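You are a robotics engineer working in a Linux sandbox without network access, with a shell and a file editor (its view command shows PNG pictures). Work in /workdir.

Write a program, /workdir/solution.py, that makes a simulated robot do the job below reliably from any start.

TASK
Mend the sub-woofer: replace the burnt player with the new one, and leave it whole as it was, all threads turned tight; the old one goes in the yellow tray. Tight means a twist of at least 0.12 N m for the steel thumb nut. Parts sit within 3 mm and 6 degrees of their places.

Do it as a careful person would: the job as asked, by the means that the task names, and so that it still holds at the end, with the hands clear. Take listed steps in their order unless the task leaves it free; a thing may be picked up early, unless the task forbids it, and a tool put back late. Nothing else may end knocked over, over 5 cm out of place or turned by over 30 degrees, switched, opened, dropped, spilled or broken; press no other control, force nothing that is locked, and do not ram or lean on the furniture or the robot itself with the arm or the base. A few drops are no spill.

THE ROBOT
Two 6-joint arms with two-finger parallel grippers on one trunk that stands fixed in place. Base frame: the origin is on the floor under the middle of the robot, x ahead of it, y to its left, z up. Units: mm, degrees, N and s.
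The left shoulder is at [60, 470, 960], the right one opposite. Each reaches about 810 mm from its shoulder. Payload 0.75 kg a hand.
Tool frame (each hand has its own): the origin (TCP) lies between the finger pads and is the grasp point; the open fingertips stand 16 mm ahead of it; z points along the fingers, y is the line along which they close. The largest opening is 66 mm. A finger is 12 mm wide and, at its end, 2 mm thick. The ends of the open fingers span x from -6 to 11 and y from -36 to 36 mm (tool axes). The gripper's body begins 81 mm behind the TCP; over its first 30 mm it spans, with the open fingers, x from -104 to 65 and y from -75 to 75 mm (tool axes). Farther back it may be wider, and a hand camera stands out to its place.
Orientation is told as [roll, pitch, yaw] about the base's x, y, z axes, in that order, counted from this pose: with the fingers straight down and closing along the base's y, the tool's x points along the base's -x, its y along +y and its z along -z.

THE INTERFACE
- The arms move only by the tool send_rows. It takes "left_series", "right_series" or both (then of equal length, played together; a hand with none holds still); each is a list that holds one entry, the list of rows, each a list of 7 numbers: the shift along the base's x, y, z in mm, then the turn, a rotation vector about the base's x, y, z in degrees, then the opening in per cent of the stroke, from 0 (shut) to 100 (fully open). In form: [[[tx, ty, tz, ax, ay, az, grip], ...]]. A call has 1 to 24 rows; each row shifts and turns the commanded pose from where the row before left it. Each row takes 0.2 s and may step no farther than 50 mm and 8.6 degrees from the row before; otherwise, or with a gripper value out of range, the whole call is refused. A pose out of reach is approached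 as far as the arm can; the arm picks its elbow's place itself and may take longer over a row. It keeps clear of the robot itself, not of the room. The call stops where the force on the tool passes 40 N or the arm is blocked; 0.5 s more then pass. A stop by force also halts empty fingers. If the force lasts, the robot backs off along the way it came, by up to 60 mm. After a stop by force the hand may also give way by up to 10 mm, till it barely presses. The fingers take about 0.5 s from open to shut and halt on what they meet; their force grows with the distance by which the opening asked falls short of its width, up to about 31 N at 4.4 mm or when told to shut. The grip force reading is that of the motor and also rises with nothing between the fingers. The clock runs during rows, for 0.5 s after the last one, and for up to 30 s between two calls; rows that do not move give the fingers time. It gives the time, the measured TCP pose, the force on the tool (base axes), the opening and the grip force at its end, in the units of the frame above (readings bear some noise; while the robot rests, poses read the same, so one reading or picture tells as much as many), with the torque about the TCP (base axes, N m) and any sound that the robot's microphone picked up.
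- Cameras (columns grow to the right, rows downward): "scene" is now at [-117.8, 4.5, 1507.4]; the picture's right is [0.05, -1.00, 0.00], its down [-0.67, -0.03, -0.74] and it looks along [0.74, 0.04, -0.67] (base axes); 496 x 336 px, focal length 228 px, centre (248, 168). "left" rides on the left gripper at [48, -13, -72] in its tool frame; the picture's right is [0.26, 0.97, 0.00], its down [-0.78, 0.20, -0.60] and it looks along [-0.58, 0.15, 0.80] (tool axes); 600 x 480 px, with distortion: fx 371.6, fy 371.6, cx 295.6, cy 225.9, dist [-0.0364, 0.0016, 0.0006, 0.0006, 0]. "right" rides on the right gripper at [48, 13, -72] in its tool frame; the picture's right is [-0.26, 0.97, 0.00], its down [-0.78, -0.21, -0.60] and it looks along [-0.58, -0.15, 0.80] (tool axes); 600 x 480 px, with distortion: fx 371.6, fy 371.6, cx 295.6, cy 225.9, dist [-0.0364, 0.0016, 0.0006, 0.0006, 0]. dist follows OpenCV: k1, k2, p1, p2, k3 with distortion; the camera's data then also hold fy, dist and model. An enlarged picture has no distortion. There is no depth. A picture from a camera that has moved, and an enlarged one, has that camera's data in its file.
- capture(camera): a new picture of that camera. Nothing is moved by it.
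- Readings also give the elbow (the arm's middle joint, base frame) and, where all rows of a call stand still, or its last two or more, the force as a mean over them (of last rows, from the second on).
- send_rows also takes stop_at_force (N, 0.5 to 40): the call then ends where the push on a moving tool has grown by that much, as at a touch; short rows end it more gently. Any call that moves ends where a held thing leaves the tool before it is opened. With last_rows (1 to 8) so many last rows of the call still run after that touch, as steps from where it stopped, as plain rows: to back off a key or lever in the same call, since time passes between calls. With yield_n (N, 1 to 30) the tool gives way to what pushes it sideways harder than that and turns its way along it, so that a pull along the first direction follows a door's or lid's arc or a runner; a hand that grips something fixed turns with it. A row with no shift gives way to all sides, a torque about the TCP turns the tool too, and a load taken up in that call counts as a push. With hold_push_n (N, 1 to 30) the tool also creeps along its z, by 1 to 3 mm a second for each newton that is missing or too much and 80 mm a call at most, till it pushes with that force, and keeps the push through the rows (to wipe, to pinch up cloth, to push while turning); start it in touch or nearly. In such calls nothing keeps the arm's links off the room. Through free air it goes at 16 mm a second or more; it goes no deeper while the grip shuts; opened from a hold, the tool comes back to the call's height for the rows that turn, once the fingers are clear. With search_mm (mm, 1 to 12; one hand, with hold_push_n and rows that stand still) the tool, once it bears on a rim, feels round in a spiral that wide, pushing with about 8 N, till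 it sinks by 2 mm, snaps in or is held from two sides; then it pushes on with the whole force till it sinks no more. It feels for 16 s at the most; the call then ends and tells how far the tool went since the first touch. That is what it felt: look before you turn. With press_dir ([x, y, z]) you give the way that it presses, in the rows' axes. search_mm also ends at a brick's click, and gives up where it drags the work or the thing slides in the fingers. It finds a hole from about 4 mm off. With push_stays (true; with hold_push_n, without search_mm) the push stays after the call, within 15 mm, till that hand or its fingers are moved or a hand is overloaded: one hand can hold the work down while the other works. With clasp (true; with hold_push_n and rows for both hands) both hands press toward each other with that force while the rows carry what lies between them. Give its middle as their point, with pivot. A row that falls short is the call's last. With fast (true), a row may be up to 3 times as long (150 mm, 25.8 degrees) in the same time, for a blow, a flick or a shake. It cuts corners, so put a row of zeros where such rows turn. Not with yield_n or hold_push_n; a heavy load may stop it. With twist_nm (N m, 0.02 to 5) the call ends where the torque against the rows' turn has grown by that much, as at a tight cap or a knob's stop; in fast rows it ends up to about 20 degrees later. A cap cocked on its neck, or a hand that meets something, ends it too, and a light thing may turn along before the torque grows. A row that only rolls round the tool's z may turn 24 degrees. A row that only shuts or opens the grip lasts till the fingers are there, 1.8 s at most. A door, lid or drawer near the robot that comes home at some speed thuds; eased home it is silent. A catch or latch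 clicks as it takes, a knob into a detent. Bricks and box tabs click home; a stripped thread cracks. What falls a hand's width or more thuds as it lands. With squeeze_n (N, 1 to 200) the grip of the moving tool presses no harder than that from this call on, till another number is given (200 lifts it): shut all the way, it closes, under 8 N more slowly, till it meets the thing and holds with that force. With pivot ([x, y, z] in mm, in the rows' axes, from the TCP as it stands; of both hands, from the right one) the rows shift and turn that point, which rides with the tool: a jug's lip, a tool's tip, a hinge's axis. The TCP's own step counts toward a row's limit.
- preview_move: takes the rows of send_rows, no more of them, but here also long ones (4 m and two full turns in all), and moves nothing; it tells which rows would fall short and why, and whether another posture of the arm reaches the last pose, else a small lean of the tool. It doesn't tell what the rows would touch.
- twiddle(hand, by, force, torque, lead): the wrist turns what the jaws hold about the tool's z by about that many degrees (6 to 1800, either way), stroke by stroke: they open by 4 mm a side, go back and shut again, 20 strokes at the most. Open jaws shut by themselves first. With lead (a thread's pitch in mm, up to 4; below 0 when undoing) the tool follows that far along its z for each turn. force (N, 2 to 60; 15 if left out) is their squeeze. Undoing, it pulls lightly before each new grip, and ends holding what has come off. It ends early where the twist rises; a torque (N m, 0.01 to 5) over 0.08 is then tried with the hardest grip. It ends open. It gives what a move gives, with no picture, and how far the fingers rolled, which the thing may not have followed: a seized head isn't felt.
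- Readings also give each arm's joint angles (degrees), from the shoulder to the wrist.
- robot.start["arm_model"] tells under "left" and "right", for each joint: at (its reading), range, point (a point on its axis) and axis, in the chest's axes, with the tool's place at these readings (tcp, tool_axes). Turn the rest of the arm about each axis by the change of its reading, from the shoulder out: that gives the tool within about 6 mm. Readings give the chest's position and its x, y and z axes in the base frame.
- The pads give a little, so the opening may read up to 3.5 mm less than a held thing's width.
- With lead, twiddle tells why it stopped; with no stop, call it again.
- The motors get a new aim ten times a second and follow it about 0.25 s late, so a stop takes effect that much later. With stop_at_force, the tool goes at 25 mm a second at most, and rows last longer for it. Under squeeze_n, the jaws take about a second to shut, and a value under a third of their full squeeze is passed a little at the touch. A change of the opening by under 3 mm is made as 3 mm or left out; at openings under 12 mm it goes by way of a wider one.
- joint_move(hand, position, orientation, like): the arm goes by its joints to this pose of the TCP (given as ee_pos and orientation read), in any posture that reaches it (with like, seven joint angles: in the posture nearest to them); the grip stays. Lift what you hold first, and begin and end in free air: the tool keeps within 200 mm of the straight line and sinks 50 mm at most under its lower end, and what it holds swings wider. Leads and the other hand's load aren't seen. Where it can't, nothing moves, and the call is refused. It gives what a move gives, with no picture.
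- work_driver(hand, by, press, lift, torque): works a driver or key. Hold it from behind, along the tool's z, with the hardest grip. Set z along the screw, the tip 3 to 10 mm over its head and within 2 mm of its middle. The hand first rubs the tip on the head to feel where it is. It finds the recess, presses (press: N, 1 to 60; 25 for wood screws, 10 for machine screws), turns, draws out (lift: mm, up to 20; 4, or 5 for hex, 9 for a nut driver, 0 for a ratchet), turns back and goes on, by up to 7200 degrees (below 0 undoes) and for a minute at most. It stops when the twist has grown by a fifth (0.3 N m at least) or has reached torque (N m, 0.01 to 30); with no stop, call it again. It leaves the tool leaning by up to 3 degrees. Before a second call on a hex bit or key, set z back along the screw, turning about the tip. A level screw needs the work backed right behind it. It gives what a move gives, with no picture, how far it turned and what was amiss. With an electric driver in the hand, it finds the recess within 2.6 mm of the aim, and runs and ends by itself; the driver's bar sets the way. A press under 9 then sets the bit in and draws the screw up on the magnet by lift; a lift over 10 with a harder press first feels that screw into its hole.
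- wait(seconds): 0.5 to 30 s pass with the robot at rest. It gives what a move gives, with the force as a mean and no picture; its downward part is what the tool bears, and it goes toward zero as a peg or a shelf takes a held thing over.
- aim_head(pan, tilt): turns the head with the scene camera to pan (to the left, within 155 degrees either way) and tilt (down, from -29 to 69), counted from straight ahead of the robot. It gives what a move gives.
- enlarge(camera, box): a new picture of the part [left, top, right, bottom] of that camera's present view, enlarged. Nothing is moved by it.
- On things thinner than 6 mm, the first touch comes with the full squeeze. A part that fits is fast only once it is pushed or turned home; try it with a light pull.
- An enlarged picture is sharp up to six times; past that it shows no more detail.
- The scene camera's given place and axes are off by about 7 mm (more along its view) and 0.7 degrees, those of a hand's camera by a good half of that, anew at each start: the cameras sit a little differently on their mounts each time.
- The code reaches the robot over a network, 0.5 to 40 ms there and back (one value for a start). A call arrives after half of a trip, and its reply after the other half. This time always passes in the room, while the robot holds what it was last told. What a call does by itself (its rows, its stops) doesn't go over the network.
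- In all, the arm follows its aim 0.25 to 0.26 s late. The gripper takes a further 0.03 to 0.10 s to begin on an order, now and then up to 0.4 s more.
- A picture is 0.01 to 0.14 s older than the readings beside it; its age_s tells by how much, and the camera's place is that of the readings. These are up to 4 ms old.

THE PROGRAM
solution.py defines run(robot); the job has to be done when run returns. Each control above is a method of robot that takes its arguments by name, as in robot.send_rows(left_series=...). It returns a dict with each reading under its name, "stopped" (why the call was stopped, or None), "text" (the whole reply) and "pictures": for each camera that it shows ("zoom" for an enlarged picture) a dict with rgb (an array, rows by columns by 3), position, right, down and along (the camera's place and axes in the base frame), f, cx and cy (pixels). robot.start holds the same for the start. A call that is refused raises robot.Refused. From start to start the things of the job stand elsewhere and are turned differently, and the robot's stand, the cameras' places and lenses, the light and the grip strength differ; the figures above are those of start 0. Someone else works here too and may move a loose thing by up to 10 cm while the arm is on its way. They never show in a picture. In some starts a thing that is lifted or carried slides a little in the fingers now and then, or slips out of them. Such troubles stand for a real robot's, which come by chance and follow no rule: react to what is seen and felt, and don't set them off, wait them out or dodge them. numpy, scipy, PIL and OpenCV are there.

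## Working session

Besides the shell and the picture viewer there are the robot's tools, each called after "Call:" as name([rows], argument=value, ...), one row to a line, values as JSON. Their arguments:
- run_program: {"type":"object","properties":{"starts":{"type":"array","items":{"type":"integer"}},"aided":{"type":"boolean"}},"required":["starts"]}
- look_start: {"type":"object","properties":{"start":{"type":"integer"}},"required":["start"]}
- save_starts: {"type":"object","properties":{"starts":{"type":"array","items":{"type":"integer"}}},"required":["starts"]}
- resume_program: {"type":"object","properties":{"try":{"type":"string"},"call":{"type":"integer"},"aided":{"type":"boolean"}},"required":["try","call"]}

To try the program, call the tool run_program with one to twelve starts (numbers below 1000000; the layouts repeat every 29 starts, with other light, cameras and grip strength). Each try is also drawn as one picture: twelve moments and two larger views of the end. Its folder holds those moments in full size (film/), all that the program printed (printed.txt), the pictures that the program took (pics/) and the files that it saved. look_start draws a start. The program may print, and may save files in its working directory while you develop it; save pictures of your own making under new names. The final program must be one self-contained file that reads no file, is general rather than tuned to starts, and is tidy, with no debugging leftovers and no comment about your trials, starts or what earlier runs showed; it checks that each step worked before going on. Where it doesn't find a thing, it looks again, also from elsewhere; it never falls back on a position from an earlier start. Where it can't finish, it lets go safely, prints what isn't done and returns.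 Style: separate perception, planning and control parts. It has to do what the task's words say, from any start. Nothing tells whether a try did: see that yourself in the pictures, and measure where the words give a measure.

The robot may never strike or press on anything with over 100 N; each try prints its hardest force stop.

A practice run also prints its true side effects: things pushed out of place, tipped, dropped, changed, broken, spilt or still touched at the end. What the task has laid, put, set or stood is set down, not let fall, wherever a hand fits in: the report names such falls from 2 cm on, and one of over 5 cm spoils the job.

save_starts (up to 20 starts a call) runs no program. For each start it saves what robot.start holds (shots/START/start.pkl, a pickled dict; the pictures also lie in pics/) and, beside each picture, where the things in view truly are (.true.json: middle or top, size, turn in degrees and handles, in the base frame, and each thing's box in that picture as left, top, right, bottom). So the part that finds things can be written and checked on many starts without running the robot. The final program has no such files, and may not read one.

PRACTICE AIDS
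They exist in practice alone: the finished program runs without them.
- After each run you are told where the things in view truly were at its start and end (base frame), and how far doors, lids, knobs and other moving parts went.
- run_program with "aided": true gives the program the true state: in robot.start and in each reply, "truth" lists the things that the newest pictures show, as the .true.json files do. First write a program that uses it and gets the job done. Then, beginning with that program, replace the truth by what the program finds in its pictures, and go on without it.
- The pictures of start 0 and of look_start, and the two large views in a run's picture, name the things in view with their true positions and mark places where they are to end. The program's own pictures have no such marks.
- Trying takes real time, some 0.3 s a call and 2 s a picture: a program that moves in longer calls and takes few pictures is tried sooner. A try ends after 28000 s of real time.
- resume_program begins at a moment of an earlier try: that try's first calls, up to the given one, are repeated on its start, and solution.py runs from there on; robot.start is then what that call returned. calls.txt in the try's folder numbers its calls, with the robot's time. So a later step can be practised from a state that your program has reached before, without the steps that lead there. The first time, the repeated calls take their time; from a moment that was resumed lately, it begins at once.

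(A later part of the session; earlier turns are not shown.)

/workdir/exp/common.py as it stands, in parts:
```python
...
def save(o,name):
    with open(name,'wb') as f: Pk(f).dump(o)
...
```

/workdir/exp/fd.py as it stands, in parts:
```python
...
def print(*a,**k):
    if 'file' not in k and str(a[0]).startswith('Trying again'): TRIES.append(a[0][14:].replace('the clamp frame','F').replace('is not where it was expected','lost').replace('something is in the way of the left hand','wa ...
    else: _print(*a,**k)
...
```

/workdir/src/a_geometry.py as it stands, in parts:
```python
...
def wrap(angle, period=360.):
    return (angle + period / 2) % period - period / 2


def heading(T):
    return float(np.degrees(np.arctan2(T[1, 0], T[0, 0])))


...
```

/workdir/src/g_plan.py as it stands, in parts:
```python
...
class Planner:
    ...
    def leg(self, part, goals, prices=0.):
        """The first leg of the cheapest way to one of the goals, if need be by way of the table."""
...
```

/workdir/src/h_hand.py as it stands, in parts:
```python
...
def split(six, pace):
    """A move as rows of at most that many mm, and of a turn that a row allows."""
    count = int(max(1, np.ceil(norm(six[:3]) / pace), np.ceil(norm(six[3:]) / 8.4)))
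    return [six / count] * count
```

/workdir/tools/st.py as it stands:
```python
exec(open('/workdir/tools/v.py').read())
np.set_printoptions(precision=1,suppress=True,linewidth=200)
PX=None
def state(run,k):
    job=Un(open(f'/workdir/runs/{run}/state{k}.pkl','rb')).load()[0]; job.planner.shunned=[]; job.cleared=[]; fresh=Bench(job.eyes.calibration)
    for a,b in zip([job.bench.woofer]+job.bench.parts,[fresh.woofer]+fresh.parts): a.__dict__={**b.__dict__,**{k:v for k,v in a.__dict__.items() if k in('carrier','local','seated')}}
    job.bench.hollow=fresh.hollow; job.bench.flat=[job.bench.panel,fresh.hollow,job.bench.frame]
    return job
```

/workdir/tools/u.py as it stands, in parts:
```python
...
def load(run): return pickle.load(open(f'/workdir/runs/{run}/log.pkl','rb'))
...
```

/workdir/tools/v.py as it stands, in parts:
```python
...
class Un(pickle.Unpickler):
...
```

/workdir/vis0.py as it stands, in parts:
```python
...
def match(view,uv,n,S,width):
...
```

```bash
cd /workdir && cat src/h_hand.py; cat mk.sh; head -30 src/a_geometry.py
```

```text
# ======================================================================================
# Control: one hand
# ======================================================================================

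STILL = np.zeros(6)


class Hand:
    """The joints are soft and sticky. The tool stops at a repeatable place only if it comes down
    to it the same way each time, and it follows small shifts much better than small turns."""
    STROKE = 66.
    STIFFNESS = np.array([43, 265, 227, 78, 37, 10.])  # of the joints, in N m for a radian
    SAG, DRAG = 5., 12.  # the loads, in N, by which the tool hangs under its aim at rest, and going up
    ROLL_FRICTION = .04  # N m

    def __init__(self, robot, side, calibration):
        self.robot, self.side, self.calibration = robot, side, calibration
        self.arm = calibration.arms[side]
        self.note(robot.start)
        self.told_mount = inv(self.arm.tool) @ View(robot.start["pictures"][side]).read
        calibration.mounts[side] = self.told_mount
        self.grip, self.load, self.sounds = 100., None, ""
        self.aim = moved(self.read, self.SAG * self.give())  # the pose that the rows have commanded
        self.free_lag = STILL  # how the aim differed from the tool when that last came down in free air
        self.slanted = 0.  # the strain that the aim is set aside for

    # ---- readings

    def note(self, reply):
        angles = reply[self.side + "_orientation"]
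        self.read = pose(Rotation.from_euler("xyz", angles, degrees=True).as_matrix() @ FINGERS_DOWN,
                         reply[self.side + "_ee_pos"])
        self.joints = np.array(reply[self.side + "_joint angles"], float)[Kinematics.MOVING]
        self.opening = float(reply[self.side + "_grip_width"])
        self.force = np.array(reply.get(self.side + "_mean force", reply[self.side + "_force"]), float)
        self.twist = -self.read[:3, 2] @ reply[self.side + "_torque"] - self.ROLL_FRICTION  # against a clockwise turn

    @property
    def pose(self):
        return self.calibration.tool(self.side, self.read, self.joints)

    @property
    def strain(self):
        """How far the aim pulls upward on the tool, in mm."""
        return self.aim[2, 3] - self.read[2, 3] - self.free_lag[2]

    def give(self):
        """How the aim has to leave the tool for each newton of a plumb pull."""
        J = self.arm.jacobian(self.joints)
        return J @ np.degrees(np.degrees(J[2]) / 1000 / self.STIFFNESS)

    def miss(self, goal):
        """The way from the fingertips, or from the foot of their load, to where they are at the goal."""
        point = self.load.local[:3, 3] if self.load else TIP * UP
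        return apply(goal, point) - apply(self.pose, point)

    def reading_for(self, goal):
        """What the tool will read when it truly is at the goal."""
        joints = self.joints.copy()
        for waypoint in route(self.arm, self.read, goal)[3::4]:
            joints = self.arm.solve(waypoint, joints)
        read = goal
        for _ in range(3):
            joints = self.arm.solve(within_reach(self.arm, read), joints)
            read = read @ inv(self.calibration.tool(self.side, read, joints)) @ goal
        return within_reach(self.arm, read)

    # ---- moves through free air

    def send(self, steps, grips=None):
        grips = [self.grip] * len(steps) if grips is None else grips
        rows = [[float(value) for value in step] + [float(grip)] for step, grip in zip(steps, grips)]
        self.grip = grips[-1]
        for first in range(0, len(rows), 24):
            try:
                reply = self.robot.send_rows(**{self.side + "_series": [rows[first:first + 24]]})
            except self.robot.Refused as refusal:
                raise Mishap(f"a move was refused: {refusal}") from refusal
            self.note(reply)
            self.sounds += " ".join(line for line in reply["text"].splitlines() if line.startswith("heard"))
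            short = re.search(r"row (\d+).*short by", reply["text"])
            for step in steps[first:first + (int(short[1]) - 1 if short else 24)]:
                self.aim = moved(self.aim, step)
            if reply["stopped"]:
                self.aim, self.free_lag, self.slanted = pose(self.aim[:3, :3], self.read[:3, 3]), STILL, 0.
                if norm(gap(self.aim, self.read)) > 3:
                    self.aim = self.read
            if self.load and self.opening < max(self.load.width - 6, 1):
                part, self.load = self.load, None
                part.place(part.pose)
                raise Lost(part)
            if reply["stopped"] or short:
                raise Mishap(reply["stopped"] or "a move fell short")

    def follow(self, aims, pause=1):
        aims = [self.aim] + aims
        self.send([step for here, there in zip(aims, aims[1:]) for step in split(gap(there, here), 48)] + [STILL] * pause)

    def run_up(self, aim):
        """The pose over an aim from which every joint takes up its play on the way down."""
        outward = self.arm.outward(aim[:3, 3])
        return within_reach(self.arm, shift(*(25 * UP - 2 * outward + 3 * np.cross(UP, outward))) @ aim, 2)

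    def come_down(self, way, aim):
        self.follow(way + [moved(aim, gap(way[-1], aim) * share) for share in (1, .6, .25, 0)], 2)
        self.free_lag, self.slanted = gap(self.aim, self.read), 0.

    def travel(self, goal, via=()):
        """Goes to a pose by way of others, at a height at which hand and load pass over everything."""
        floor = self.calibration.box()[2, 3] + CRUISE + self.read[2, 3] - self.pose[2, 3] + 10
        change, error = gap(goal, self.pose), inv(self.read) @ self.pose
        if norm(change[:2]) < 8 and norm(change[3:]) < 8:
            floor = 0
        corners = apply(self.load.local, np.concatenate(self.load.shape.corners)) if self.load else np.zeros((1, 3))

        def height(read):
            return floor + max(TIP, *(-corners @ (read @ error)[2, :3]))

        aim = self.reading_for(goal)
        stops = [self.aim, *[shift(z=height(T) - T[2, 3]) @ T for T in map(self.reading_for, via)], self.run_up(aim)]
        self.come_down([T for here, there in zip(stops, stops[1:]) for T in route(self.arm, here, there, height)], aim)

    def settle(self, goal, across=.5, along=1.5):
        """Comes down to a nearby goal again and again, with a better aim each time, till it is there.
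        The landings scatter, so it gets less choosy as it goes on."""
        wanted = self.reading_for(goal)
        for attempt in range(11):
            miss, twist, leeway = self.miss(goal), gap(wanted, self.read)[3:], .12 * attempt
            askew = attempt < 3 and (norm(twist[:2]) > 1.2 or abs(twist[2]) > .7)
            if attempt and self.force[2] > 7:
                if miss[2] < -3.5:
                    raise Mishap(f"something is in the way of the {self.side} hand")
                goal = shift(z=-miss[2]) @ goal
                miss[2] = (self.force[2] - 5) / 3
            if attempt and not askew and norm(miss[:2]) < across + leeway and abs(miss[2]) < along + leeway:
                return
            aim = moved(self.aim, gap(wanted, self.read)) if askew else shift(*miss * max(1 - attempt / 6, .4)) @ self.aim
            aim = within_reach(self.arm, aim, 3)
            top = self.run_up(aim)
            self.come_down([moved(self.aim, gap(top, self.aim) / 2), top], aim)
        for _ in range(8):
            if abs(self.miss(goal)[2]) > along + 1:
                self.inch(np.clip(self.miss(goal)[2], -3, 4), goal)

    def glide(self, goal):
        """Goes straight to a nearby place without turning."""
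        start = apply(self.pose, TIP * UP)
        for point in np.linspace(start, start + self.miss(goal), int(norm(self.miss(goal)) / 25) + 2)[1:]:
            self.send(split(np.r_[point - apply(self.pose, TIP * UP), 0, 0, 0], 10) + [STILL])

    def rise(self, height):
        strain = self.DRAG * self.give()[2]
        start = moved(self.aim, self.slant(strain) + np.r_[0, 0, max(strain - self.strain, 0), 0, 0, 0])
        self.follow([within_reach(self.arm, shift(z=z) @ start, 3) for z in np.linspace(0, height, int(height / 8) + 2)])

    def withdraw(self):
        """Lets go of what it isn't carrying, and rises clear of the work."""
        if not self.load and self.grip * self.STROKE / 100 < max(self.opening - 2, 1):
            self.ease()
            self.set_grip(self.opening + 10)
        depth = self.calibration.box()[2, 3] + CRUISE + TIP - self.pose[2, 3]
        if depth > 0:
            self.rise(min(depth, 45))
        self.restate_aim()

    def restate_aim(self):
        """Rows only tell changes, and a stop leaves the commanded pose in doubt; this makes it known."""
        angles = Rotation.from_matrix(self.aim[:3, :3] @ FINGERS_DOWN).as_euler("xyz", degrees=True)
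        with suppress(self.robot.Refused):
            self.note(self.robot.joint_move(hand=self.side, position=self.aim[:3, 3].tolist(), orientation=angles.tolist(),
                                            like=np.insert(self.joints, 2, 0).tolist()))

    def retire(self):
        """Goes out of the way of the other arm and of the scene camera."""
        side = np.sign(self.arm.shoulder[1])
        goal = pose(FINGERS_DOWN, self.arm.shoulder + (190, -40 * side, 130))
        if norm(gap(goal, self.pose)[:3]) > 40:
            self.travel(goal)

    # ---- moves in touch

        self.send([STILL], [float(np.clip(100 * opening / self.STROKE, 0, 100))])

    def slant(self, strain):
        """The step aside that makes a plumb force of a strain."""
        give, change, self.slanted = self.give(), strain - self.slanted, strain
        return change * give / give[2] * (1, 1, 0, 1, 1, 1)

    def ease(self, lift=SAG):
        """Takes back what the hand presses or pulls with. With no lift, it just stays in touch."""
        self.slanted = lift * self.give()[2]
        self.send(split(self.free_lag + lift * self.give() - gap(self.aim, self.read), 8) + [STILL])

    def inch(self, height, toward=None):
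        """A short step up or down, steered toward the plumb line through a pose unless that strains the elbow."""
        aside = np.zeros(2) if toward is None else np.clip(.6 * self.miss(toward)[:2], -1, 1)
        outward = self.arm.outward(self.read[:3, 3])[:2]
        push = self.force[:2] @ outward
        if abs(push) > 14:
            aside += outward * (push / 40 - aside @ outward)
        strain = self.strain + height / 2 if abs(self.strain) > 3 or height > 0 else 0
        self.send([np.r_[aside, height, 0, 0, 0] + self.slant(strain), STILL])

    def sink(self, goal, steer_above=0.):
        """Goes down over the goal till it bears lightly, or is 8 mm under it; gives the height left."""
        drag, self.sounds = np.clip(self.force[2], 2, 6), ""
        for _ in range(30):
            height = -self.miss(goal)[2]
            if self.force[2] > drag + 4 or self.strain < -8 or height < -8:
                break
            self.inch(-4 if height > 6 else -2.5, goal if height > steer_above and self.strain > -3 else None)
        return -self.miss(goal)[2]

    def press(self, force):
        """Presses down with up to that force; tells whether something has snapped home."""
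        while self.force[2] < force and norm(self.force) < 35 and self.strain > -60 and "snap" not in self.sounds:
            self.inch(-3 if self.force[2] < 24 else -1.5)
        return "snap" in self.sounds

    def pull(self, height, force, yielding=2.5):
        """Draws straight up with up to that force; tells whether the thing has come free by that height.
        It eases off where more than the thing's own weight has come along by `yielding` mm."""
        start, self.sounds = self.pose, ""
        self.ease()
        while self.force[2] > -force and self.strain < 75:
            self.inch(3, start)
            risen = -self.miss(start)[2]
            if self.force[2] < -11 and "pop" not in self.sounds:
                if risen > yielding:
                    break
            elif risen >= height:
                return True
        self.ease()
        return "pop" in self.sounds

    def bear_down(self, force):
        """Presses on what the fingertips touch with about that force, or as hard as the arm gets to."""
        with suppress(Mishap):
            for _ in range(10):
                if self.force[2] < force - 2:
                    self.send(split(-min(force - self.force[2], 7) * self.give(), 8) + [STILL] * 2)

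    def lift_off(self, goal):
        """Leaves what it bears on till it is as high as the goal; a stretched arm trails far behind its aim."""
        self.ease()
        for _ in range(12):
            if self.miss(goal)[2] > 0:
                self.inch(5, goal)

    def drag(self, goal):
        """Takes what it grips along over the table. Across the arm, the aim has to run far ahead for that."""
        way = unit(self.miss(goal) * (1, 1, 0))
        for _ in range(60):
            miss, across = self.miss(goal) * (1, 1, 0), np.cross(UP, self.arm.outward(self.read[:3, 3]))
            if miss @ way < 3:
                return
            if norm(self.force[:2]) > 28 or norm(gap(self.aim, self.read)[:2]) > 70:
                break
            step = .4 * (miss - way * (miss @ way)) + way * min(miss @ way, 6)
            step += across * (step @ across) + UP * np.clip((self.SAG + 1) * self.give()[2] - self.strain, -5, 5)
            self.send(split(np.r_[step, gap(goal, self.pose)[3:] * (.3, .3, .6)], 5))
        raise Mishap("what the hand drags is stuck")

    def stroke(self, angle, end, count=1, shares=(.5, .5, 0)):
        """Opens, rolls back by the angle, grips and turns by these shares of it toward the pose `end`.
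        Angles run anticlockwise from above. Along the closing line the aim follows the force, not the eye."""
        miss, askew, closing = self.miss(end), gap(end, self.pose)[3:], self.pose[:3, 1]
        outward, push = self.arm.outward(self.read[:3, 3]), self.force * (1, 1, 0) * min(1, 8 / norm(self.force + 1e-6))
        push -= outward * (push @ outward) * (1 - np.sqrt(np.clip(self.arm.slack(self.read) / 150, 0, 1)))
        miss = .5 * (miss - closing * (miss @ closing)) + .07 * push
        fix = np.r_[np.clip(miss, -4, 4), np.clip(.5 * askew, -3, 3) * (norm(askew) > 1.5)]
        roll = np.r_[0, 0, 0, -moved(self.aim, fix)[:3, 2] * angle]
        steps = [share * roll for share in (0, 0, -.5, -.5, 0, *shares)] * count
        steps[1] = fix
        self.send(steps, ([100 * 28 / self.STROKE] * 4 + [0.] * (1 + len(shares))) * count)

    def wind(self, angle, notable):
        """Rolls clockwise by a small angle; gives the twist that the gripped thing then takes.
        A notable twist is the mean of several readings."""
        self.send([np.r_[0, 0, 0, self.aim[:3, 2] * angle]])
        twists = [self.twist]
        while len(twists) < 6 and np.mean(twists) > notable - .03 / len(twists):
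            self.send([STILL])
            twists.append(self.twist)
        return np.mean(twists)


def split(six, pace):
    """A move as rows of at most that many mm, and of a turn that a row allows."""
    count = int(max(1, np.ceil(norm(six[:3]) / pace), np.ceil(norm(six[3:]) / 8.4)))
    return [six / count] * count


#!/bin/bash
# mk.sh exp_file|- [run step]: dev build, resuming before that step.  mk.sh final: plain build
cd /workdir
if [ "$1" = final ]; then cat src/*.py | sed -e :a -e '/^\n*$/{$d;N;ba' -e '}' > solution.py; else
cat src/*.py exp/common.py > solution.py; [ "$1" != - ] && cat $1 >> solution.py
if [ -n "$2" ]; then python3 -c "import zlib;print('STATE=',zlib.compress(open('runs/$2/state$3.pkl','rb').read()))" >> solution.py; grep -E "STEP $3 |END" $(ls runs/$2/full.txt runs/$2/printed.txt 2>/dev/null| head -1) | head -1; fi; fi
python3 -m py_compile solution.py
"""Mends a sub-woofer: takes off its knobs, face panel, thumb nuts and clamp frame, puts the burnt
player in the yellow tray, fits the new one, and builds it all up again.

Perception fits edge models of the parts to the pictures; the same fits gauge the arms' errors.
Planning picks arms, grasps and parking places on a height map of the table.
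Control moves the hands by sight and by touch. The job, at the end of the file, ties them together."""
import re
from contextlib import contextmanager, suppress
from copy import copy

import cv2
import numpy as np
from scipy.spatial import cKDTree
from scipy.spatial.transform import Rotation

# ======================================================================================
# Geometry: poses are 4 x 4 matrices, lengths are in mm and angles in degrees
# ======================================================================================

UP = np.array([0., 0., 1.])
FINGERS_DOWN = np.diag([-1., 1., -1.])


def pose(rotation=None, place=(0, 0, 0)):
    T = np.eye(4)
    T[:3, 3] = place
    if rotation is not None:
        T[:3, :3] = rotation
    return T
```

```bash
cd /workdir && ./mk.sh final && cp solution.py old/final_074.py && rm -rf old/src_074 && cp -r src old/src_074 && awk 'length>126' solution.py | wc -l && grep -n -i -E "truth|debug|pickle|open\(" solution.py
```

```text
1
```

Call:
run_program(starts=[6003,6005,6007,6009,6011,6013,6015,6017,6019,6021,6023,6025])

```text
start 6003: the program ran to its end; ended at 1827 s after 1174 calls; force stops 0; side effects: none; picture: runs/074_start6003/film.png
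truly, at the start (base frame, mm): new player middle [597.0, -63.0, 756.0], turned 128.0 degrees; clamp frame middle [465.0, 62.0, 861.0], turned -90.0 degrees; sub-woofer face panel middle [495.0, 100.0, 870.0], turned -90.0 degrees; black control knob middle [419.0, 138.0, 890.0], turned -90.0 degrees; black control knob middle [455.0, 138.0, 890.0], turned -90.0 degrees; black control knob middle [491.0, 138.0, 890.0], turned -90.0 degrees; burnt player middle [465.0, 62.0, 866.0], turned -90.0 degrees; yellow tray top [383.0, -103.0, 744.0], turned 105.0 degrees; yellow tray middle [383.0, -103.0, 751.0], turned 105.0 degrees; small sub-woofer middle [495.0, 100.0, 817.0], turned -90.0 degrees
truly, at the end (base frame, mm): new player middle [464.0, 72.0, 866.0], turned -95.0 degrees; clamp frame middle [464.0, 73.0, 861.0], turned -95.0 degrees; sub-woofer face panel middle [497.0, 107.0, 870.0], turned -95.0 degrees; black control knob middle [425.0, 152.0, 890.0], turned -115.0 degrees; black control knob middle [461.0, 148.0, 890.0], turned -120.0 degrees; black control knob middle [497.0, 145.0, 890.0], turned -98.0 degrees; burnt player middle [380.0, -104.0, 760.0], turned -165.0 degrees; yellow tray top [383.0, -103.0, 744.0], turned 105.0 degrees; yellow audio lead middle [383.0, 652.0, 742.0]; rear right speaker middle [575.0, 475.0, 792.0], turned -90.0 degrees
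Tightened thumb nut 2 to 0.16 N m.
Tightened thumb nut 1 to 0.26 N m.
Tightened thumb nut 2 to 0.24 N m.
Trying again: the face panel is not where it was expected.
The sub-woofer is mended.

start 6005: the program ran to its end; ended at 1979 s after 1321 calls; force stops 0; side effects: none; picture: runs/074_start6005/film.png
truly, at the start (base frame, mm): new player middle [457.0, -60.0, 756.0], turned -125.0 degrees; sub-woofer face panel middle [495.0, 100.0, 870.0], turned -90.0 degrees; black control knob middle [419.0, 138.0, 890.0], turned -90.0 degrees; black control knob middle [455.0, 138.0, 890.0], turned -90.0 degrees; black control knob middle [491.0, 138.0, 890.0], turned -90.0 degrees; burnt player middle [465.0, 62.0, 866.0], turned -90.0 degrees; yellow tray top [342.0, -100.0, 744.0], turned -79.0 degrees; small sub-woofer middle [495.0, 100.0, 817.0], turned -90.0 degrees; yellow tray middle [342.0, -100.0, 751.0], turned -79.0 degrees; rear right speaker middle [575.0, 475.0, 792.0], turned -90.0 degrees
truly, at the end (base frame, mm): new player middle [464.0, 71.0, 866.0], turned -95.0 degrees; clamp frame middle [464.0, 72.0, 861.0], turned -95.0 degrees; steel thumb nut middle [517.0, 67.0, 870.0], turned 159.0 degrees; sub-woofer face panel middle [497.0, 107.0, 870.0], turned -95.0 degrees; black control knob middle [425.0, 151.0, 890.0], turned -118.0 degrees; black control knob middle [460.0, 148.0, 890.0], turned -70.0 degrees; black control knob middle [496.0, 145.0, 890.0], turned -96.0 degrees; burnt player middle [337.0, -101.0, 760.0], turned -169.0 degrees; yellow tray top [342.0, -100.0, 744.0], turned -79.0 degrees; yellow audio lead middle [383.0, 652.0, 742.0]; rear right speaker middle [575.0, 475.0, 792.0], turned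 -90.0 degrees
Trying again: the new player is not where it was expected.
Trying again: the clamp frame does not sit in its place.
Tightened thumb nut 2 to 0.17 N m.
Tightened thumb nut 1 to 0.26 N m.
Tightened thumb nut 2 to 0.22 N m.
The sub-woofer is mended.

start 6007: the program ran to its end; ended at 1828 s after 1210 calls; force stops 0; side effects: none; picture: runs/074_start6007/film.png
truly, at the start (base frame, mm): new player middle [510.0, -63.0, 756.0], turned -149.0 degrees; clamp frame middle [465.0, 62.0, 861.0], turned -90.0 degrees; sub-woofer face panel middle [495.0, 100.0, 870.0], turned -90.0 degrees; black control knob middle [419.0, 138.0, 890.0], turned -90.0 degrees; black control knob middle [455.0, 138.0, 890.0], turned -90.0 degrees; black control knob middle [491.0, 138.0, 890.0], turned -90.0 degrees; burnt player middle [465.0, 62.0, 866.0], turned -90.0 degrees; yellow tray top [320.0, -114.0, 744.0], turned -87.0 degrees; yellow tray middle [320.0, -114.0, 751.0], turned -87.0 degrees; small sub-woofer middle [495.0, 100.0, 817.0], turned -90.0 degrees
truly, at the end (base frame, mm): new player middle [465.0, 72.0, 866.0], turned -94.0 degrees; clamp frame middle [465.0, 72.0, 861.0], turned -94.0 degrees; sub-woofer face panel middle [498.0, 107.0, 870.0], turned -94.0 degrees; black control knob middle [424.0, 150.0, 890.0], turned -94.0 degrees; black control knob middle [460.0, 148.0, 890.0], turned -118.0 degrees; black control knob middle [496.0, 145.0, 890.0], turned -99.0 degrees; burnt player middle [320.0, -117.0, 760.0], turned -177.0 degrees; yellow tray top [320.0, -114.0, 744.0], turned -87.0 degrees; yellow audio lead middle [383.0, 652.0, 742.0]; rear right speaker middle [575.0, 475.0, 792.0], turned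 -90.0 degrees
Trying again: the clamp frame is not where it was expected.
Tightened thumb nut 2 to 0.14 N m.
Tightened thumb nut 1 to 0.23 N m.
Tightened thumb nut 2 to 0.22 N m.
The sub-woofer is mended.

start 6009: the program ran to its end; ended at 1990 s after 1274 calls; force stops 0; side effects: none; picture: runs/074_start6009/film.png
truly, at the start (base frame, mm): new player middle [496.0, -46.0, 756.0], turned -176.0 degrees; sub-woofer face panel middle [445.0, 100.0, 870.0], turned -90.0 degrees; black control knob middle [369.0, 138.0, 890.0], turned -90.0 degrees; black control knob middle [405.0, 138.0, 890.0], turned -90.0 degrees; black control knob middle [441.0, 138.0, 890.0], turned -90.0 degrees; burnt player middle [415.0, 62.0, 866.0], turned -90.0 degrees; yellow tray top [363.0, -86.0, 744.0], turned -121.0 degrees; small sub-woofer middle [445.0, 100.0, 817.0], turned -90.0 degrees; yellow tray middle [363.0, -86.0, 751.0], turned -121.0 degrees; sub-woofer leaflet middle [718.0, 199.0, 873.0], turned -98.0 degrees; rear right speaker middle [525.0, 475.0, 792.0], turned -90.0 degrees
truly, at the end (base frame, mm): new player middle [412.0, 70.0, 866.0], turned -96.0 degrees; clamp frame middle [411.0, 71.0, 861.0], turned -96.0 degrees; sub-woofer face panel middle [446.0, 105.0, 870.0], turned -96.0 degrees; black control knob middle [374.0, 150.0, 890.0], turned -97.0 degrees; black control knob middle [410.0, 147.0, 890.0], turned -76.0 degrees; black control knob middle [446.0, 143.0, 890.0], turned -101.0 degrees; burnt player middle [365.0, -89.0, 760.0], turned 164.0 degrees; yellow tray top [363.0, -86.0, 744.0], turned -121.0 degrees; rear right speaker middle [525.0, 475.0, 792.0], turned -90.0 degrees; yellow audio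 lead middle [332.0, 653.0, 742.0]; front right speaker middle [525.0, 570.0, 792.0], turned -90.0 degrees; red audio lead middle [405.0, 665.0, 743.0]
Trying again: the new player is not where it was expected.
Tightened thumb nut 2 to 0.15 N m.
Tightened thumb nut 1 to 0.21 N m.
Tightened thumb nut 2 to 0.22 N m.
The sub-woofer is mended.

start 6011: the program ran to its end; ended at 1874 s after 1236 calls; force stops 0; side effects: none; picture: runs/074_start6011/film.png
truly, at the start (base frame, mm): new player middle [544.0, -44.0, 756.0], turned 45.0 degrees; sub-woofer face panel middle [495.0, 100.0, 870.0], turned -90.0 degrees; black control knob middle [419.0, 138.0, 890.0], turned -90.0 degrees; black control knob middle [455.0, 138.0, 890.0], turned -90.0 degrees; black control knob middle [491.0, 138.0, 890.0], turned -90.0 degrees; burnt player middle [465.0, 62.0, 866.0], turned -90.0 degrees; yellow tray top [311.0, -96.0, 744.0], turned -96.0 degrees; yellow tray middle [311.0, -96.0, 751.0], turned -96.0 degrees; small sub-woofer middle [495.0, 100.0, 817.0], turned -90.0 degrees
truly, at the end (base frame, mm): new player middle [462.0, 73.0, 866.0], turned -95.0 degrees; clamp frame middle [462.0, 74.0, 861.0], turned -96.0 degrees; sub-woofer face panel middle [496.0, 108.0, 870.0], turned -96.0 degrees; black control knob middle [424.0, 153.0, 890.0], turned -96.0 degrees; black control knob middle [460.0, 150.0, 890.0], turned -96.0 degrees; black control knob middle [496.0, 146.0, 890.0], turned -97.0 degrees; burnt player middle [311.0, -98.0, 760.0], turned 173.0 degrees; yellow tray top [311.0, -96.0, 744.0], turned -96.0 degrees; yellow audio lead middle [382.0, 653.0, 742.0]
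Tightened thumb nut 2 to 0.15 N m.
Tightened thumb nut 1 to 0.24 N m.
Tightened thumb nut 2 to 0.24 N m.
The sub-woofer is mended.

start 6013: the program ran to its end; ended at 1955 s after 1332 calls; force stops 0; side effects: none; picture: runs/074_start6013/film.png
truly, at the start (base frame, mm): new player middle [605.0, -58.0, 756.0], turned -8.0 degrees; sub-woofer face panel middle [445.0, 50.0, 870.0], turned -90.0 degrees; black control knob middle [369.0, 88.0, 890.0], turned -90.0 degrees; black control knob middle [405.0, 88.0, 890.0], turned -90.0 degrees; black control knob middle [441.0, 88.0, 890.0], turned -90.0 degrees; burnt player middle [415.0, 12.0, 866.0], turned -90.0 degrees; yellow tray top [382.0, -148.0, 744.0], turned 13.0 degrees; small sub-woofer middle [445.0, 50.0, 817.0], turned -90.0 degrees; yellow tray middle [382.0, -148.0, 751.0], turned 13.0 degrees; rear right speaker middle [525.0, 425.0, 792.0], turned -90.0 degrees
truly, at the end (base frame, mm): new player middle [414.0, 24.0, 866.0], turned -96.0 degrees; clamp frame middle [413.0, 24.0, 861.0], turned -97.0 degrees; sub-woofer face panel middle [447.0, 59.0, 870.0], turned -96.0 degrees; black control knob middle [376.0, 105.0, 890.0], turned -97.0 degrees; black control knob middle [412.0, 101.0, 890.0], turned -97.0 degrees; black control knob middle [448.0, 97.0, 890.0], turned -98.0 degrees; burnt player middle [382.0, -151.0, 760.0], turned -78.0 degrees; yellow tray top [382.0, -148.0, 744.0], turned 13.0 degrees; yellow audio lead middle [333.0, 602.0, 742.0]; rear right speaker middle [525.0, 425.0, 792.0], turned -90.0 degrees; front right speaker middle [525.0, 520.0, 792.0], turned -90.0 degrees; red audio lead middle [405.0, 615.0, 743.0]
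Trying again: stopped in row 2 (left hand): the held thing left the tool; the commanded pose is now the measured one.
Tightened thumb nut 2 to 0.15 N m.
Tightened thumb nut 1 to 0.23 N m.
Tightened thumb nut 2 to 0.21 N m.
The sub-woofer is mended.

start 6015: the program ran to its end; ended at 2047 s after 1307 calls; force stops 0; side effects: none; picture: runs/074_start6015/film.png
truly, at the start (base frame, mm): new player middle [308.0, 212.0, 756.0], turned 142.0 degrees; clamp frame middle [365.0, 12.0, 861.0], turned -90.0 degrees; sub-woofer face panel middle [395.0, 50.0, 870.0], turned -90.0 degrees; black control knob middle [319.0, 88.0, 890.0], turned -90.0 degrees; black control knob middle [355.0, 88.0, 890.0], turned -90.0 degrees; black control knob middle [391.0, 88.0, 890.0], turned -90.0 degrees; burnt player middle [365.0, 12.0, 866.0], turned -90.0 degrees; yellow tray top [373.0, -155.0, 744.0], turned -142.0 degrees; small sub-woofer middle [395.0, 50.0, 817.0], turned -90.0 degrees; yellow tray middle [373.0, -155.0, 751.0], turned -142.0 degrees; rear right speaker middle [475.0, 425.0, 792.0], turned -90.0 degrees; sub-woofer leaflet middle [687.0, 248.0, 873.0], turned -95.0 degrees; front right speaker middle [475.0, 520.0, 792.0], turned -90.0 degrees
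truly, at the end (base frame, mm): new player middle [368.0, 13.0, 866.0], turned -88.0 degrees; clamp frame middle [368.0, 13.0, 862.0], turned -88.0 degrees; sub-woofer face panel middle [396.0, 53.0, 870.0], turned -87.0 degrees; black control knob middle [318.0, 87.0, 890.0], turned -87.0 degrees; black control knob middle [354.0, 89.0, 890.0], turned -114.0 degrees; black control knob middle [390.0, 90.0, 890.0], turned -110.0 degrees; burnt player middle [376.0, -153.0, 760.0], turned -53.0 degrees; yellow tray top [373.0, -155.0, 744.0], turned -142.0 degrees; rear right speaker middle [475.0, 425.0, 792.0], turned -90.0 degrees; front right speaker middle [475.0, 520.0, 792.0], turned -90.0 degrees; yellow audio lead middle [283.0, 602.0, 742.0]; red audio lead middle [355.0, 615.0, 743.0]; test player middle [475.0, 633.0, 777.0], turned -90.0 degrees; yellow jack plug middle [265.0, 713.0, 746.0], turned -178.0 degrees; purple jack plug middle [230.0, 714.0, 746.0], turned -180.0 degrees; yellow jack plug middle [300.0, 713.0, 746.0], turned -1.0 degrees
Trying again: the new player is not where it was expected.
Tightened thumb nut 2 to 0.15 N m.
Tightened thumb nut 1 to 0.22 N m.
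Tightened thumb nut 2 to 0.21 N m.
Trying again: the face panel is not where it was expected.
The sub-woofer is mended.

start 6017: the program ran to its end; ended at 1844 s after 1199 calls; force stops 0; side effects: none; picture: runs/074_start6017/film.png
truly, at the start (base frame, mm): new player middle [524.0, -43.0, 756.0], turned -144.0 degrees; sub-woofer face panel middle [545.0, 150.0, 870.0], turned -90.0 degrees; black control knob middle [469.0, 188.0, 890.0], turned -90.0 degrees; burnt player middle [515.0, 112.0, 866.0], turned -90.0 degrees; yellow tray top [382.0, -22.0, 744.0], turned 85.0 degrees; small sub-woofer middle [545.0, 150.0, 817.0], turned -90.0 degrees; yellow tray middle [382.0, -22.0, 751.0], turned 85.0 degrees; rear right speaker middle [625.0, 525.0, 792.0], turned -90.0 degrees; sub-woofer leaflet middle [783.0, 235.0, 873.0], turned -95.0 degrees; front right speaker middle [625.0, 620.0, 792.0], turned -90.0 degrees
truly, at the end (base frame, mm): new player middle [520.0, 108.0, 866.0], turned -87.0 degrees; clamp frame middle [519.0, 108.0, 861.0], turned -87.0 degrees; sub-woofer face panel middle [548.0, 147.0, 870.0], turned -87.0 degrees; black control knob middle [470.0, 181.0, 890.0], turned -88.0 degrees; black control knob middle [506.0, 183.0, 890.0], turned -89.0 degrees; black control knob middle [542.0, 185.0, 890.0], turned -89.0 degrees; burnt player middle [378.0, -25.0, 760.0], turned 175.0 degrees; yellow tray top [382.0, -22.0, 744.0], turned 85.0 degrees
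Tightened thumb nut 2 to 0.18 N m.
Tightened thumb nut 1 to 0.25 N m.
Tightened thumb nut 2 to 0.25 N m.
Trying again: the face panel is not where it was expected.
The sub-woofer is mended.

start 6019: the program ran to its end; ended at 2024 s after 1293 calls; force stops 0; side effects: none; picture: runs/074_start6019/film.png
truly, at the start (base frame, mm): new player middle [442.0, -141.0, 756.0], turned -19.0 degrees; sub-woofer face panel middle [445.0, 50.0, 870.0], turned -90.0 degrees; black control knob middle [369.0, 88.0, 890.0], turned -90.0 degrees; black control knob middle [405.0, 88.0, 890.0], turned -90.0 degrees; black control knob middle [441.0, 88.0, 890.0], turned -90.0 degrees; burnt player middle [415.0, 12.0, 866.0], turned -90.0 degrees; yellow tray top [304.0, -154.0, 744.0], turned -79.0 degrees; small sub-woofer middle [445.0, 50.0, 817.0], turned -90.0 degrees; yellow tray middle [304.0, -154.0, 751.0], turned -79.0 degrees
truly, at the end (base frame, mm): new player middle [414.0, 26.0, 866.0], turned -95.0 degrees; clamp frame middle [413.0, 26.0, 861.0], turned -95.0 degrees; sub-woofer face panel middle [447.0, 61.0, 870.0], turned -95.0 degrees; black control knob middle [375.0, 106.0, 890.0], turned -96.0 degrees; black control knob middle [411.0, 102.0, 890.0], turned -96.0 degrees; black control knob middle [447.0, 99.0, 890.0], turned -114.0 degrees; burnt player middle [304.0, -157.0, 760.0], turned -169.0 degrees; yellow tray top [304.0, -154.0, 744.0], turned -79.0 degrees; yellow audio lead middle [333.0, 602.0, 742.0]; rear right speaker middle [525.0, 425.0, 792.0], turned -90.0 degrees; front right speaker middle [525.0, 520.0, 792.0], turned -90.0 degrees; red audio lead middle [405.0, 615.0, 743.0]; yellow tray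 middle [304.0, -154.0, 751.0], turned -79.0 degrees
Tightened thumb nut 2 to 0.17 N m.
Tightened thumb nut 1 to 0.26 N m.
Tightened thumb nut 2 to 0.22 N m.
The sub-woofer is mended.

start 6021: the program ran to its end; ended at 1998 s after 1281 calls; force stops 0; side effects: none; picture: runs/074_start6021/film.png
truly, at the start (base frame, mm): new player middle [550.0, -161.0, 756.0], turned -137.0 degrees; sub-woofer face panel middle [445.0, 0.0, 870.0], turned -90.0 degrees; black control knob middle [369.0, 38.0, 890.0], turned -90.0 degrees; black control knob middle [405.0, 38.0, 890.0], turned -90.0 degrees; black control knob middle [441.0, 38.0, 890.0], turned -90.0 degrees; burnt player middle [415.0, -38.0, 866.0], turned -90.0 degrees; yellow tray top [340.0, -204.0, 744.0], turned -88.0 degrees; small sub-woofer middle [445.0, 0.0, 817.0], turned -90.0 degrees; yellow tray middle [340.0, -204.0, 751.0], turned -88.0 degrees
truly, at the end (base frame, mm): new player middle [416.0, -39.0, 866.0], turned -87.0 degrees; clamp frame middle [415.0, -39.0, 861.0], turned -87.0 degrees; sub-woofer face panel middle [444.0, 0.0, 870.0], turned -87.0 degrees; black control knob middle [366.0, 34.0, 890.0], turned -105.0 degrees; black control knob middle [402.0, 36.0, 890.0], turned -87.0 degrees; black control knob middle [438.0, 38.0, 890.0], turned -112.0 degrees; burnt player middle [338.0, -202.0, 760.0], turned 2.0 degrees; yellow tray top [340.0, -204.0, 744.0], turned -88.0 degrees; yellow audio lead middle [333.0, 552.0, 742.0]; red audio lead middle [405.0, 565.0, 743.0]; front right speaker middle [525.0, 470.0, 792.0], turned -90.0 degrees; rear right speaker middle [525.0, 375.0, 792.0], turned -90.0 degrees; purple jack plug middle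 [280.0, 664.0, 746.0], turned -180.0 degrees; yellow jack plug middle [315.0, 663.0, 746.0], turned -178.0 degrees; yellow tray middle [340.0, -204.0, 751.0], turned -88.0 degrees; test player middle [525.0, 583.0, 777.0], turned -90.0 degrees
Trying again: stopped in row 2 (left hand): the held thing left the tool; the commanded pose is now the measured one.
Tightened thumb nut 2 to 0.14 N m.
Tightened thumb nut 1 to 0.26 N m.
Tightened thumb nut 2 to 0.22 N m.
The sub-woofer is mended.

start 6023: the program ran to its end; ended at 1820 s after 1204 calls; force stops 0; side effects: none; picture: runs/074_start6023/film.png
truly, at the start (base frame, mm): new player middle [482.0, -47.0, 756.0], turned 79.0 degrees; sub-woofer face panel middle [495.0, 100.0, 870.0], turned -90.0 degrees; burnt player middle [465.0, 62.0, 866.0], turned -90.0 degrees; yellow tray top [354.0, -91.0, 744.0], turned -111.0 degrees; purple jack plug middle [330.0, 764.0, 746.0], turned -180.0 degrees; yellow jack plug middle [364.0, 764.0, 746.0], turned -178.0 degrees; yellow jack plug middle [400.0, 764.0, 746.0], turned -1.0 degrees; yellow audio lead middle [382.0, 653.0, 742.0]; red jack plug middle [437.0, 764.0, 746.0], turned -179.0 degrees; red jack plug middle [473.0, 764.0, 746.0], turned -1.0 degrees; red audio lead middle [455.0, 665.0, 743.0]; yellow tray middle [354.0, -91.0, 751.0], turned -111.0 degrees; test player middle [575.0, 683.0, 777.0], turned -90.0 degrees; test amplifier middle [575.0, 888.0, 777.0], turned -90.0 degrees; front right speaker middle [575.0, 570.0, 792.0], turned -90.0 degrees; small sub-woofer middle [495.0, 100.0, 817.0], turned -90.0 degrees
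truly, at the end (base frame, mm): new player middle [460.0, 74.0, 866.0], turned -96.0 degrees; clamp frame middle [460.0, 74.0, 861.0], turned -96.0 degrees; sub-woofer face panel middle [494.0, 109.0, 870.0], turned -96.0 degrees; black control knob middle [423.0, 154.0, 890.0], turned -96.0 degrees; black control knob middle [458.0, 151.0, 890.0], turned -96.0 degrees; black control knob middle [494.0, 147.0, 890.0], turned -95.0 degrees; burnt player middle [355.0, -89.0, 760.0], turned 174.0 degrees; yellow tray top [354.0, -91.0, 744.0], turned -111.0 degrees; yellow audio lead middle [382.0, 653.0, 742.0]; rear right speaker middle [575.0, 475.0, 792.0], turned -90.0 degrees
Tightened thumb nut 2 to 0.21 N m.
Tightened thumb nut 1 to 0.27 N m.
Tightened thumb nut 2 to 0.22 N m.
The sub-woofer is mended.

start 6025: the program ran to its end; ended at 1949 s after 1244 calls; force stops 0; side effects: none; picture: runs/074_start6025/film.png
truly, at the start (base frame, mm): new player middle [500.0, -146.0, 756.0], turned 23.0 degrees; sub-woofer face panel middle [445.0, 0.0, 870.0], turned -90.0 degrees; black control knob middle [369.0, 38.0, 890.0], turned -90.0 degrees; black control knob middle [405.0, 38.0, 890.0], turned -90.0 degrees; black control knob middle [441.0, 38.0, 890.0], turned -90.0 degrees; burnt player middle [415.0, -38.0, 866.0], turned -90.0 degrees; yellow tray top [330.0, -199.0, 744.0], turned -79.0 degrees; small sub-woofer middle [445.0, 0.0, 817.0], turned -90.0 degrees; yellow tray middle [330.0, -199.0, 751.0], turned -79.0 degrees; rear right speaker middle [525.0, 375.0, 792.0], turned -90.0 degrees; sub-woofer leaflet middle [719.0, 78.0, 873.0], turned -90.0 degrees
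truly, at the end (base frame, mm): new player middle [415.0, -43.0, 866.0], turned -87.0 degrees; clamp frame middle [415.0, -42.0, 861.0], turned -86.0 degrees; sub-woofer face panel middle [443.0, -3.0, 870.0], turned -87.0 degrees; black control knob middle [365.0, 31.0, 890.0], turned -87.0 degrees; black control knob middle [401.0, 33.0, 890.0], turned -87.0 degrees; black control knob middle [437.0, 35.0, 890.0], turned -88.0 degrees; burnt player middle [335.0, -196.0, 760.0], turned 12.0 degrees; yellow tray top [331.0, -199.0, 744.0], turned -79.0 degrees; yellow audio lead middle [333.0, 552.0, 742.0]; red audio lead middle [405.0, 565.0, 743.0]; front right speaker middle [525.0, 470.0, 792.0], turned -90.0 degrees; rear right speaker middle [525.0, 375.0, 792.0], turned -90.0 degrees; purple jack plug middle [280.0, 664.0, 746.0], turned -180.0 degrees; yellow jack plug middle [315.0, 663.0, 746.0], turned -178.0 degrees; yellow tray middle [331.0, -199.0, 751.0], turned -79.0 degrees; yellow jack plug middle [350.0, 663.0, 746.0], turned -1.0 degrees
Tightened thumb nut 2 to 0.21 N m.
Tightened thumb nut 1 to 0.23 N m.
Tightened thumb nut 2 to 0.23 N m.
Trying again: the knob 3 is not where it was expected.
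The sub-woofer is mended.
```

```bash
cd /workdir && cmp solution.py old/final_074.py && echo "solution = final_074"; cat /tmp/ends.py; python3 /tmp/ends.py 074; ls runs/074_start6003 runs/074_start6003/film | head -30; awk 'length>126{print FILENAME": "FNR": "length}' src/*.py
```

```text
solution = final_074
import sys,glob
from PIL import Image,ImageDraw
fs=sorted(glob.glob('/workdir/runs/%s_*/film.png'%sys.argv[1])); W=Image.new('RGB',(4*400,3*400))
for i,f in enumerate(fs):
    im=Image.open(f).convert('RGB').crop((960+95,400+40,960+195,400+140)).resize((400,400),Image.BICUBIC)
    ImageDraw.Draw(im).text((5,5),f.split('/')[-2],fill='red'); W.paste(im,(400*(i%4),400*(i//4)))
W.save('/workdir/view/ends.jpg',quality=88)
runs/074_start6003:
calls.txt
film
film.png
pics
printed.txt
solution.py

runs/074_start6003/film:
00_0s.png
01_37s.png
02_99s.png
03_155s.png
04_311s.png
05_497s.png
06_685s.png
07_776s.png
08_1068s.png
09_1320s.png
10_1709s.png
11_1827s.png
src/i_eyes.py: 125: 127
```

View /workdir/view/ends.jpg

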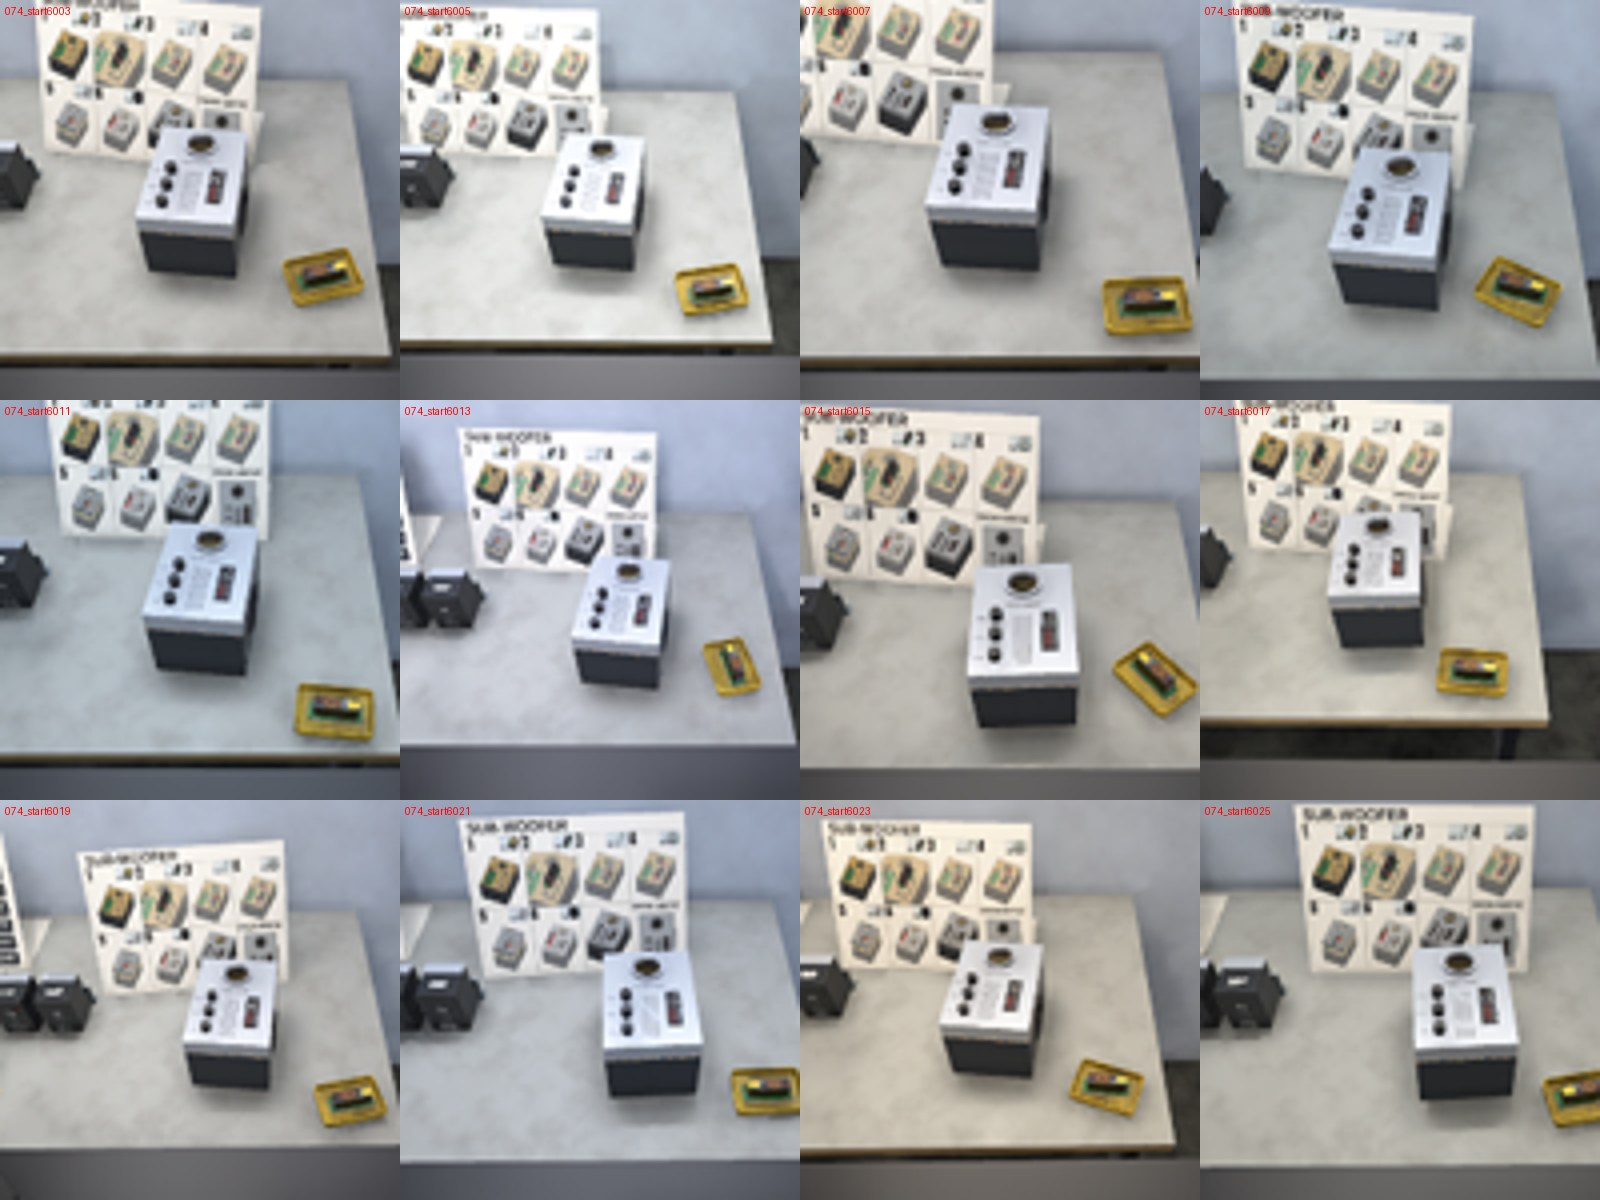

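```bash
cd /workdir && cat > /tmp/h22.py <<'E'
exec(open('/workdir/tools/st.py').read())
import os
for run in sorted(glob.glob('/workdir/runs/0[67]*_*')):
    if not os.path.exists(run+'/state20.pkl') or not os.path.exists(run+'/state2.pkl'): continue
    try:
        job=Un(open(run+'/state20.pkl','rb')).load()[0]; L=Un(open(run+'/log.pkl','rb')).load()
    except Exception as e: continue
    def yaws(step):
        for l in L[::-1]:
            if l['tag'].split(':')[0] in step and l['truth']:
                k=[t for t in l['truth'] if 'knob' in t['name'] and 'centre' in t]; p=[t for t in l['truth'] if 'face panel' in t['name'] and 'centre' in t]
                if len(k)==3 and p and min(t['centre'][2] for t in k)>885: return [round(wrap(t['yaw']-p[0]['yaw'],180)) for t in sorted(k,key=lambda t:t['centre'][0])]
    print(run[14:],'stance',[round(heading(k.leg.stance)) for k in job.bench.knobs],'true',yaws(('19','20')))
E
python3 /tmp/h22.py
```

```text
072_start3192 stance [0, 0, 0] true [-1, 0, -2]
072_start3196 stance [0, 0, 0] true [88, -1, 0]
072_start3199 stance [0, 0, 0] true [0, -3, 52]
072_start3201 stance [0, 0, 0] true [-1, 1, -27]
072_start3202 stance [0, 0, 0] true [-17, -3, -1]
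072_start3204 stance [0, 0, 0] true [-1, 0, 1]
072_start3206 stance [0, 0, 0] true [-10, 0, -1]
072_start3209 stance [-45, 0, 0] true [48, 0, 0]
072_start3212 stance [0, 0, 0] true [0, -1, -1]
072_start3217 stance [0, 0, 0] true [0, 0, -1]
073_start3222 stance [0, 0, 0] true [0, -1, -6]
073_start3223 stance [0, -15, 0] true [-1, 31, -21]
073_start3226 stance [0, 0, 0] true [1, -1, -2]
073_start3227 stance [0, 0, 0] true [0, -1, 0]
073_start3232 stance [0, 0, 0] true [0, 0, 5]
073_start3233 stance [0, 0, 0] true [1, -9, -4]
073_start3237 stance [0, 0, 0] true [-1, 0, -3]
073_start3240 stance [0, 0, 0] true [-3, 1, -1]
073_start3243 stance [0, 0, 0] true None
```

```bash
cd /workdir && head -3 runs/074_start6003/calls.txt | cut -c1-200; for r in runs/074_*; do echo "== $r"; grep -n -i -E "thud|left the tool|stopped|crack" $r/calls.txt | cut -c1-160 | head -5; done; ls runs/074_start6003/pics | wc -l; ls runs/074_start6003/pics | head -4
```

```text
1 0.8 s joint_move
2 4.3 s send_rows
3 5.0 s joint_move
== runs/074_start6003
== runs/074_start6005
== runs/074_start6007
== runs/074_start6009
== runs/074_start6011
== runs/074_start6013
== runs/074_start6015
== runs/074_start6017
== runs/074_start6019
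== runs/074_start6021
== runs/074_start6023
== runs/074_start6025
348
000_left.json
000_left.png
000_right.json
000_right.png
```

```bash
cd /workdir && cat > /tmp/h23.py <<'E'
import sys,glob,json,re
from PIL import Image,ImageDraw
def pics(run):
    return sorted(glob.glob(f'/workdir/runs/{run}/pics/*.png'),key=lambda f:int(re.match(r'\d+',f.split('/')[-1])[0]))
def sheet(items,cols=8,w=200):
    h=int(w*.8); W=Image.new('RGB',(cols*w,h*((len(items)+cols-1)//cols)))
    for i,f in enumerate(items):
        im=Image.open(f).convert('RGB').resize((w,h)); ImageDraw.Draw(im).text((3,3),f.split('/')[-3][-4:]+' '+f.split('/')[-1][:-4],fill='yellow'); W.paste(im,(w*(i%cols),h*(i//cols)))
    W.save('/workdir/view/a.jpg',quality=88)
if __name__=='__main__':
    items=[]
    for a in sys.argv[1:]:
        s,lo,n=a.split(':'); P=pics('074_start'+s); items+=P[int(lo):][:int(n)]
    sheet(items)
E
for s in 6003 6005 6007 6009 6011 6013 6015 6017 6021 6025; do echo $s $(ls runs/074_start$s/pics/*.png | wc -l); done; python3 /tmp/h23.py 6003:-40:24 6015:-40:24 6017:-40:24
```

```text
6003 174
6005 174
6007 165
6009 173
6011 171
6013 175
6015 187
6017 168
6021 169
6025 174
```

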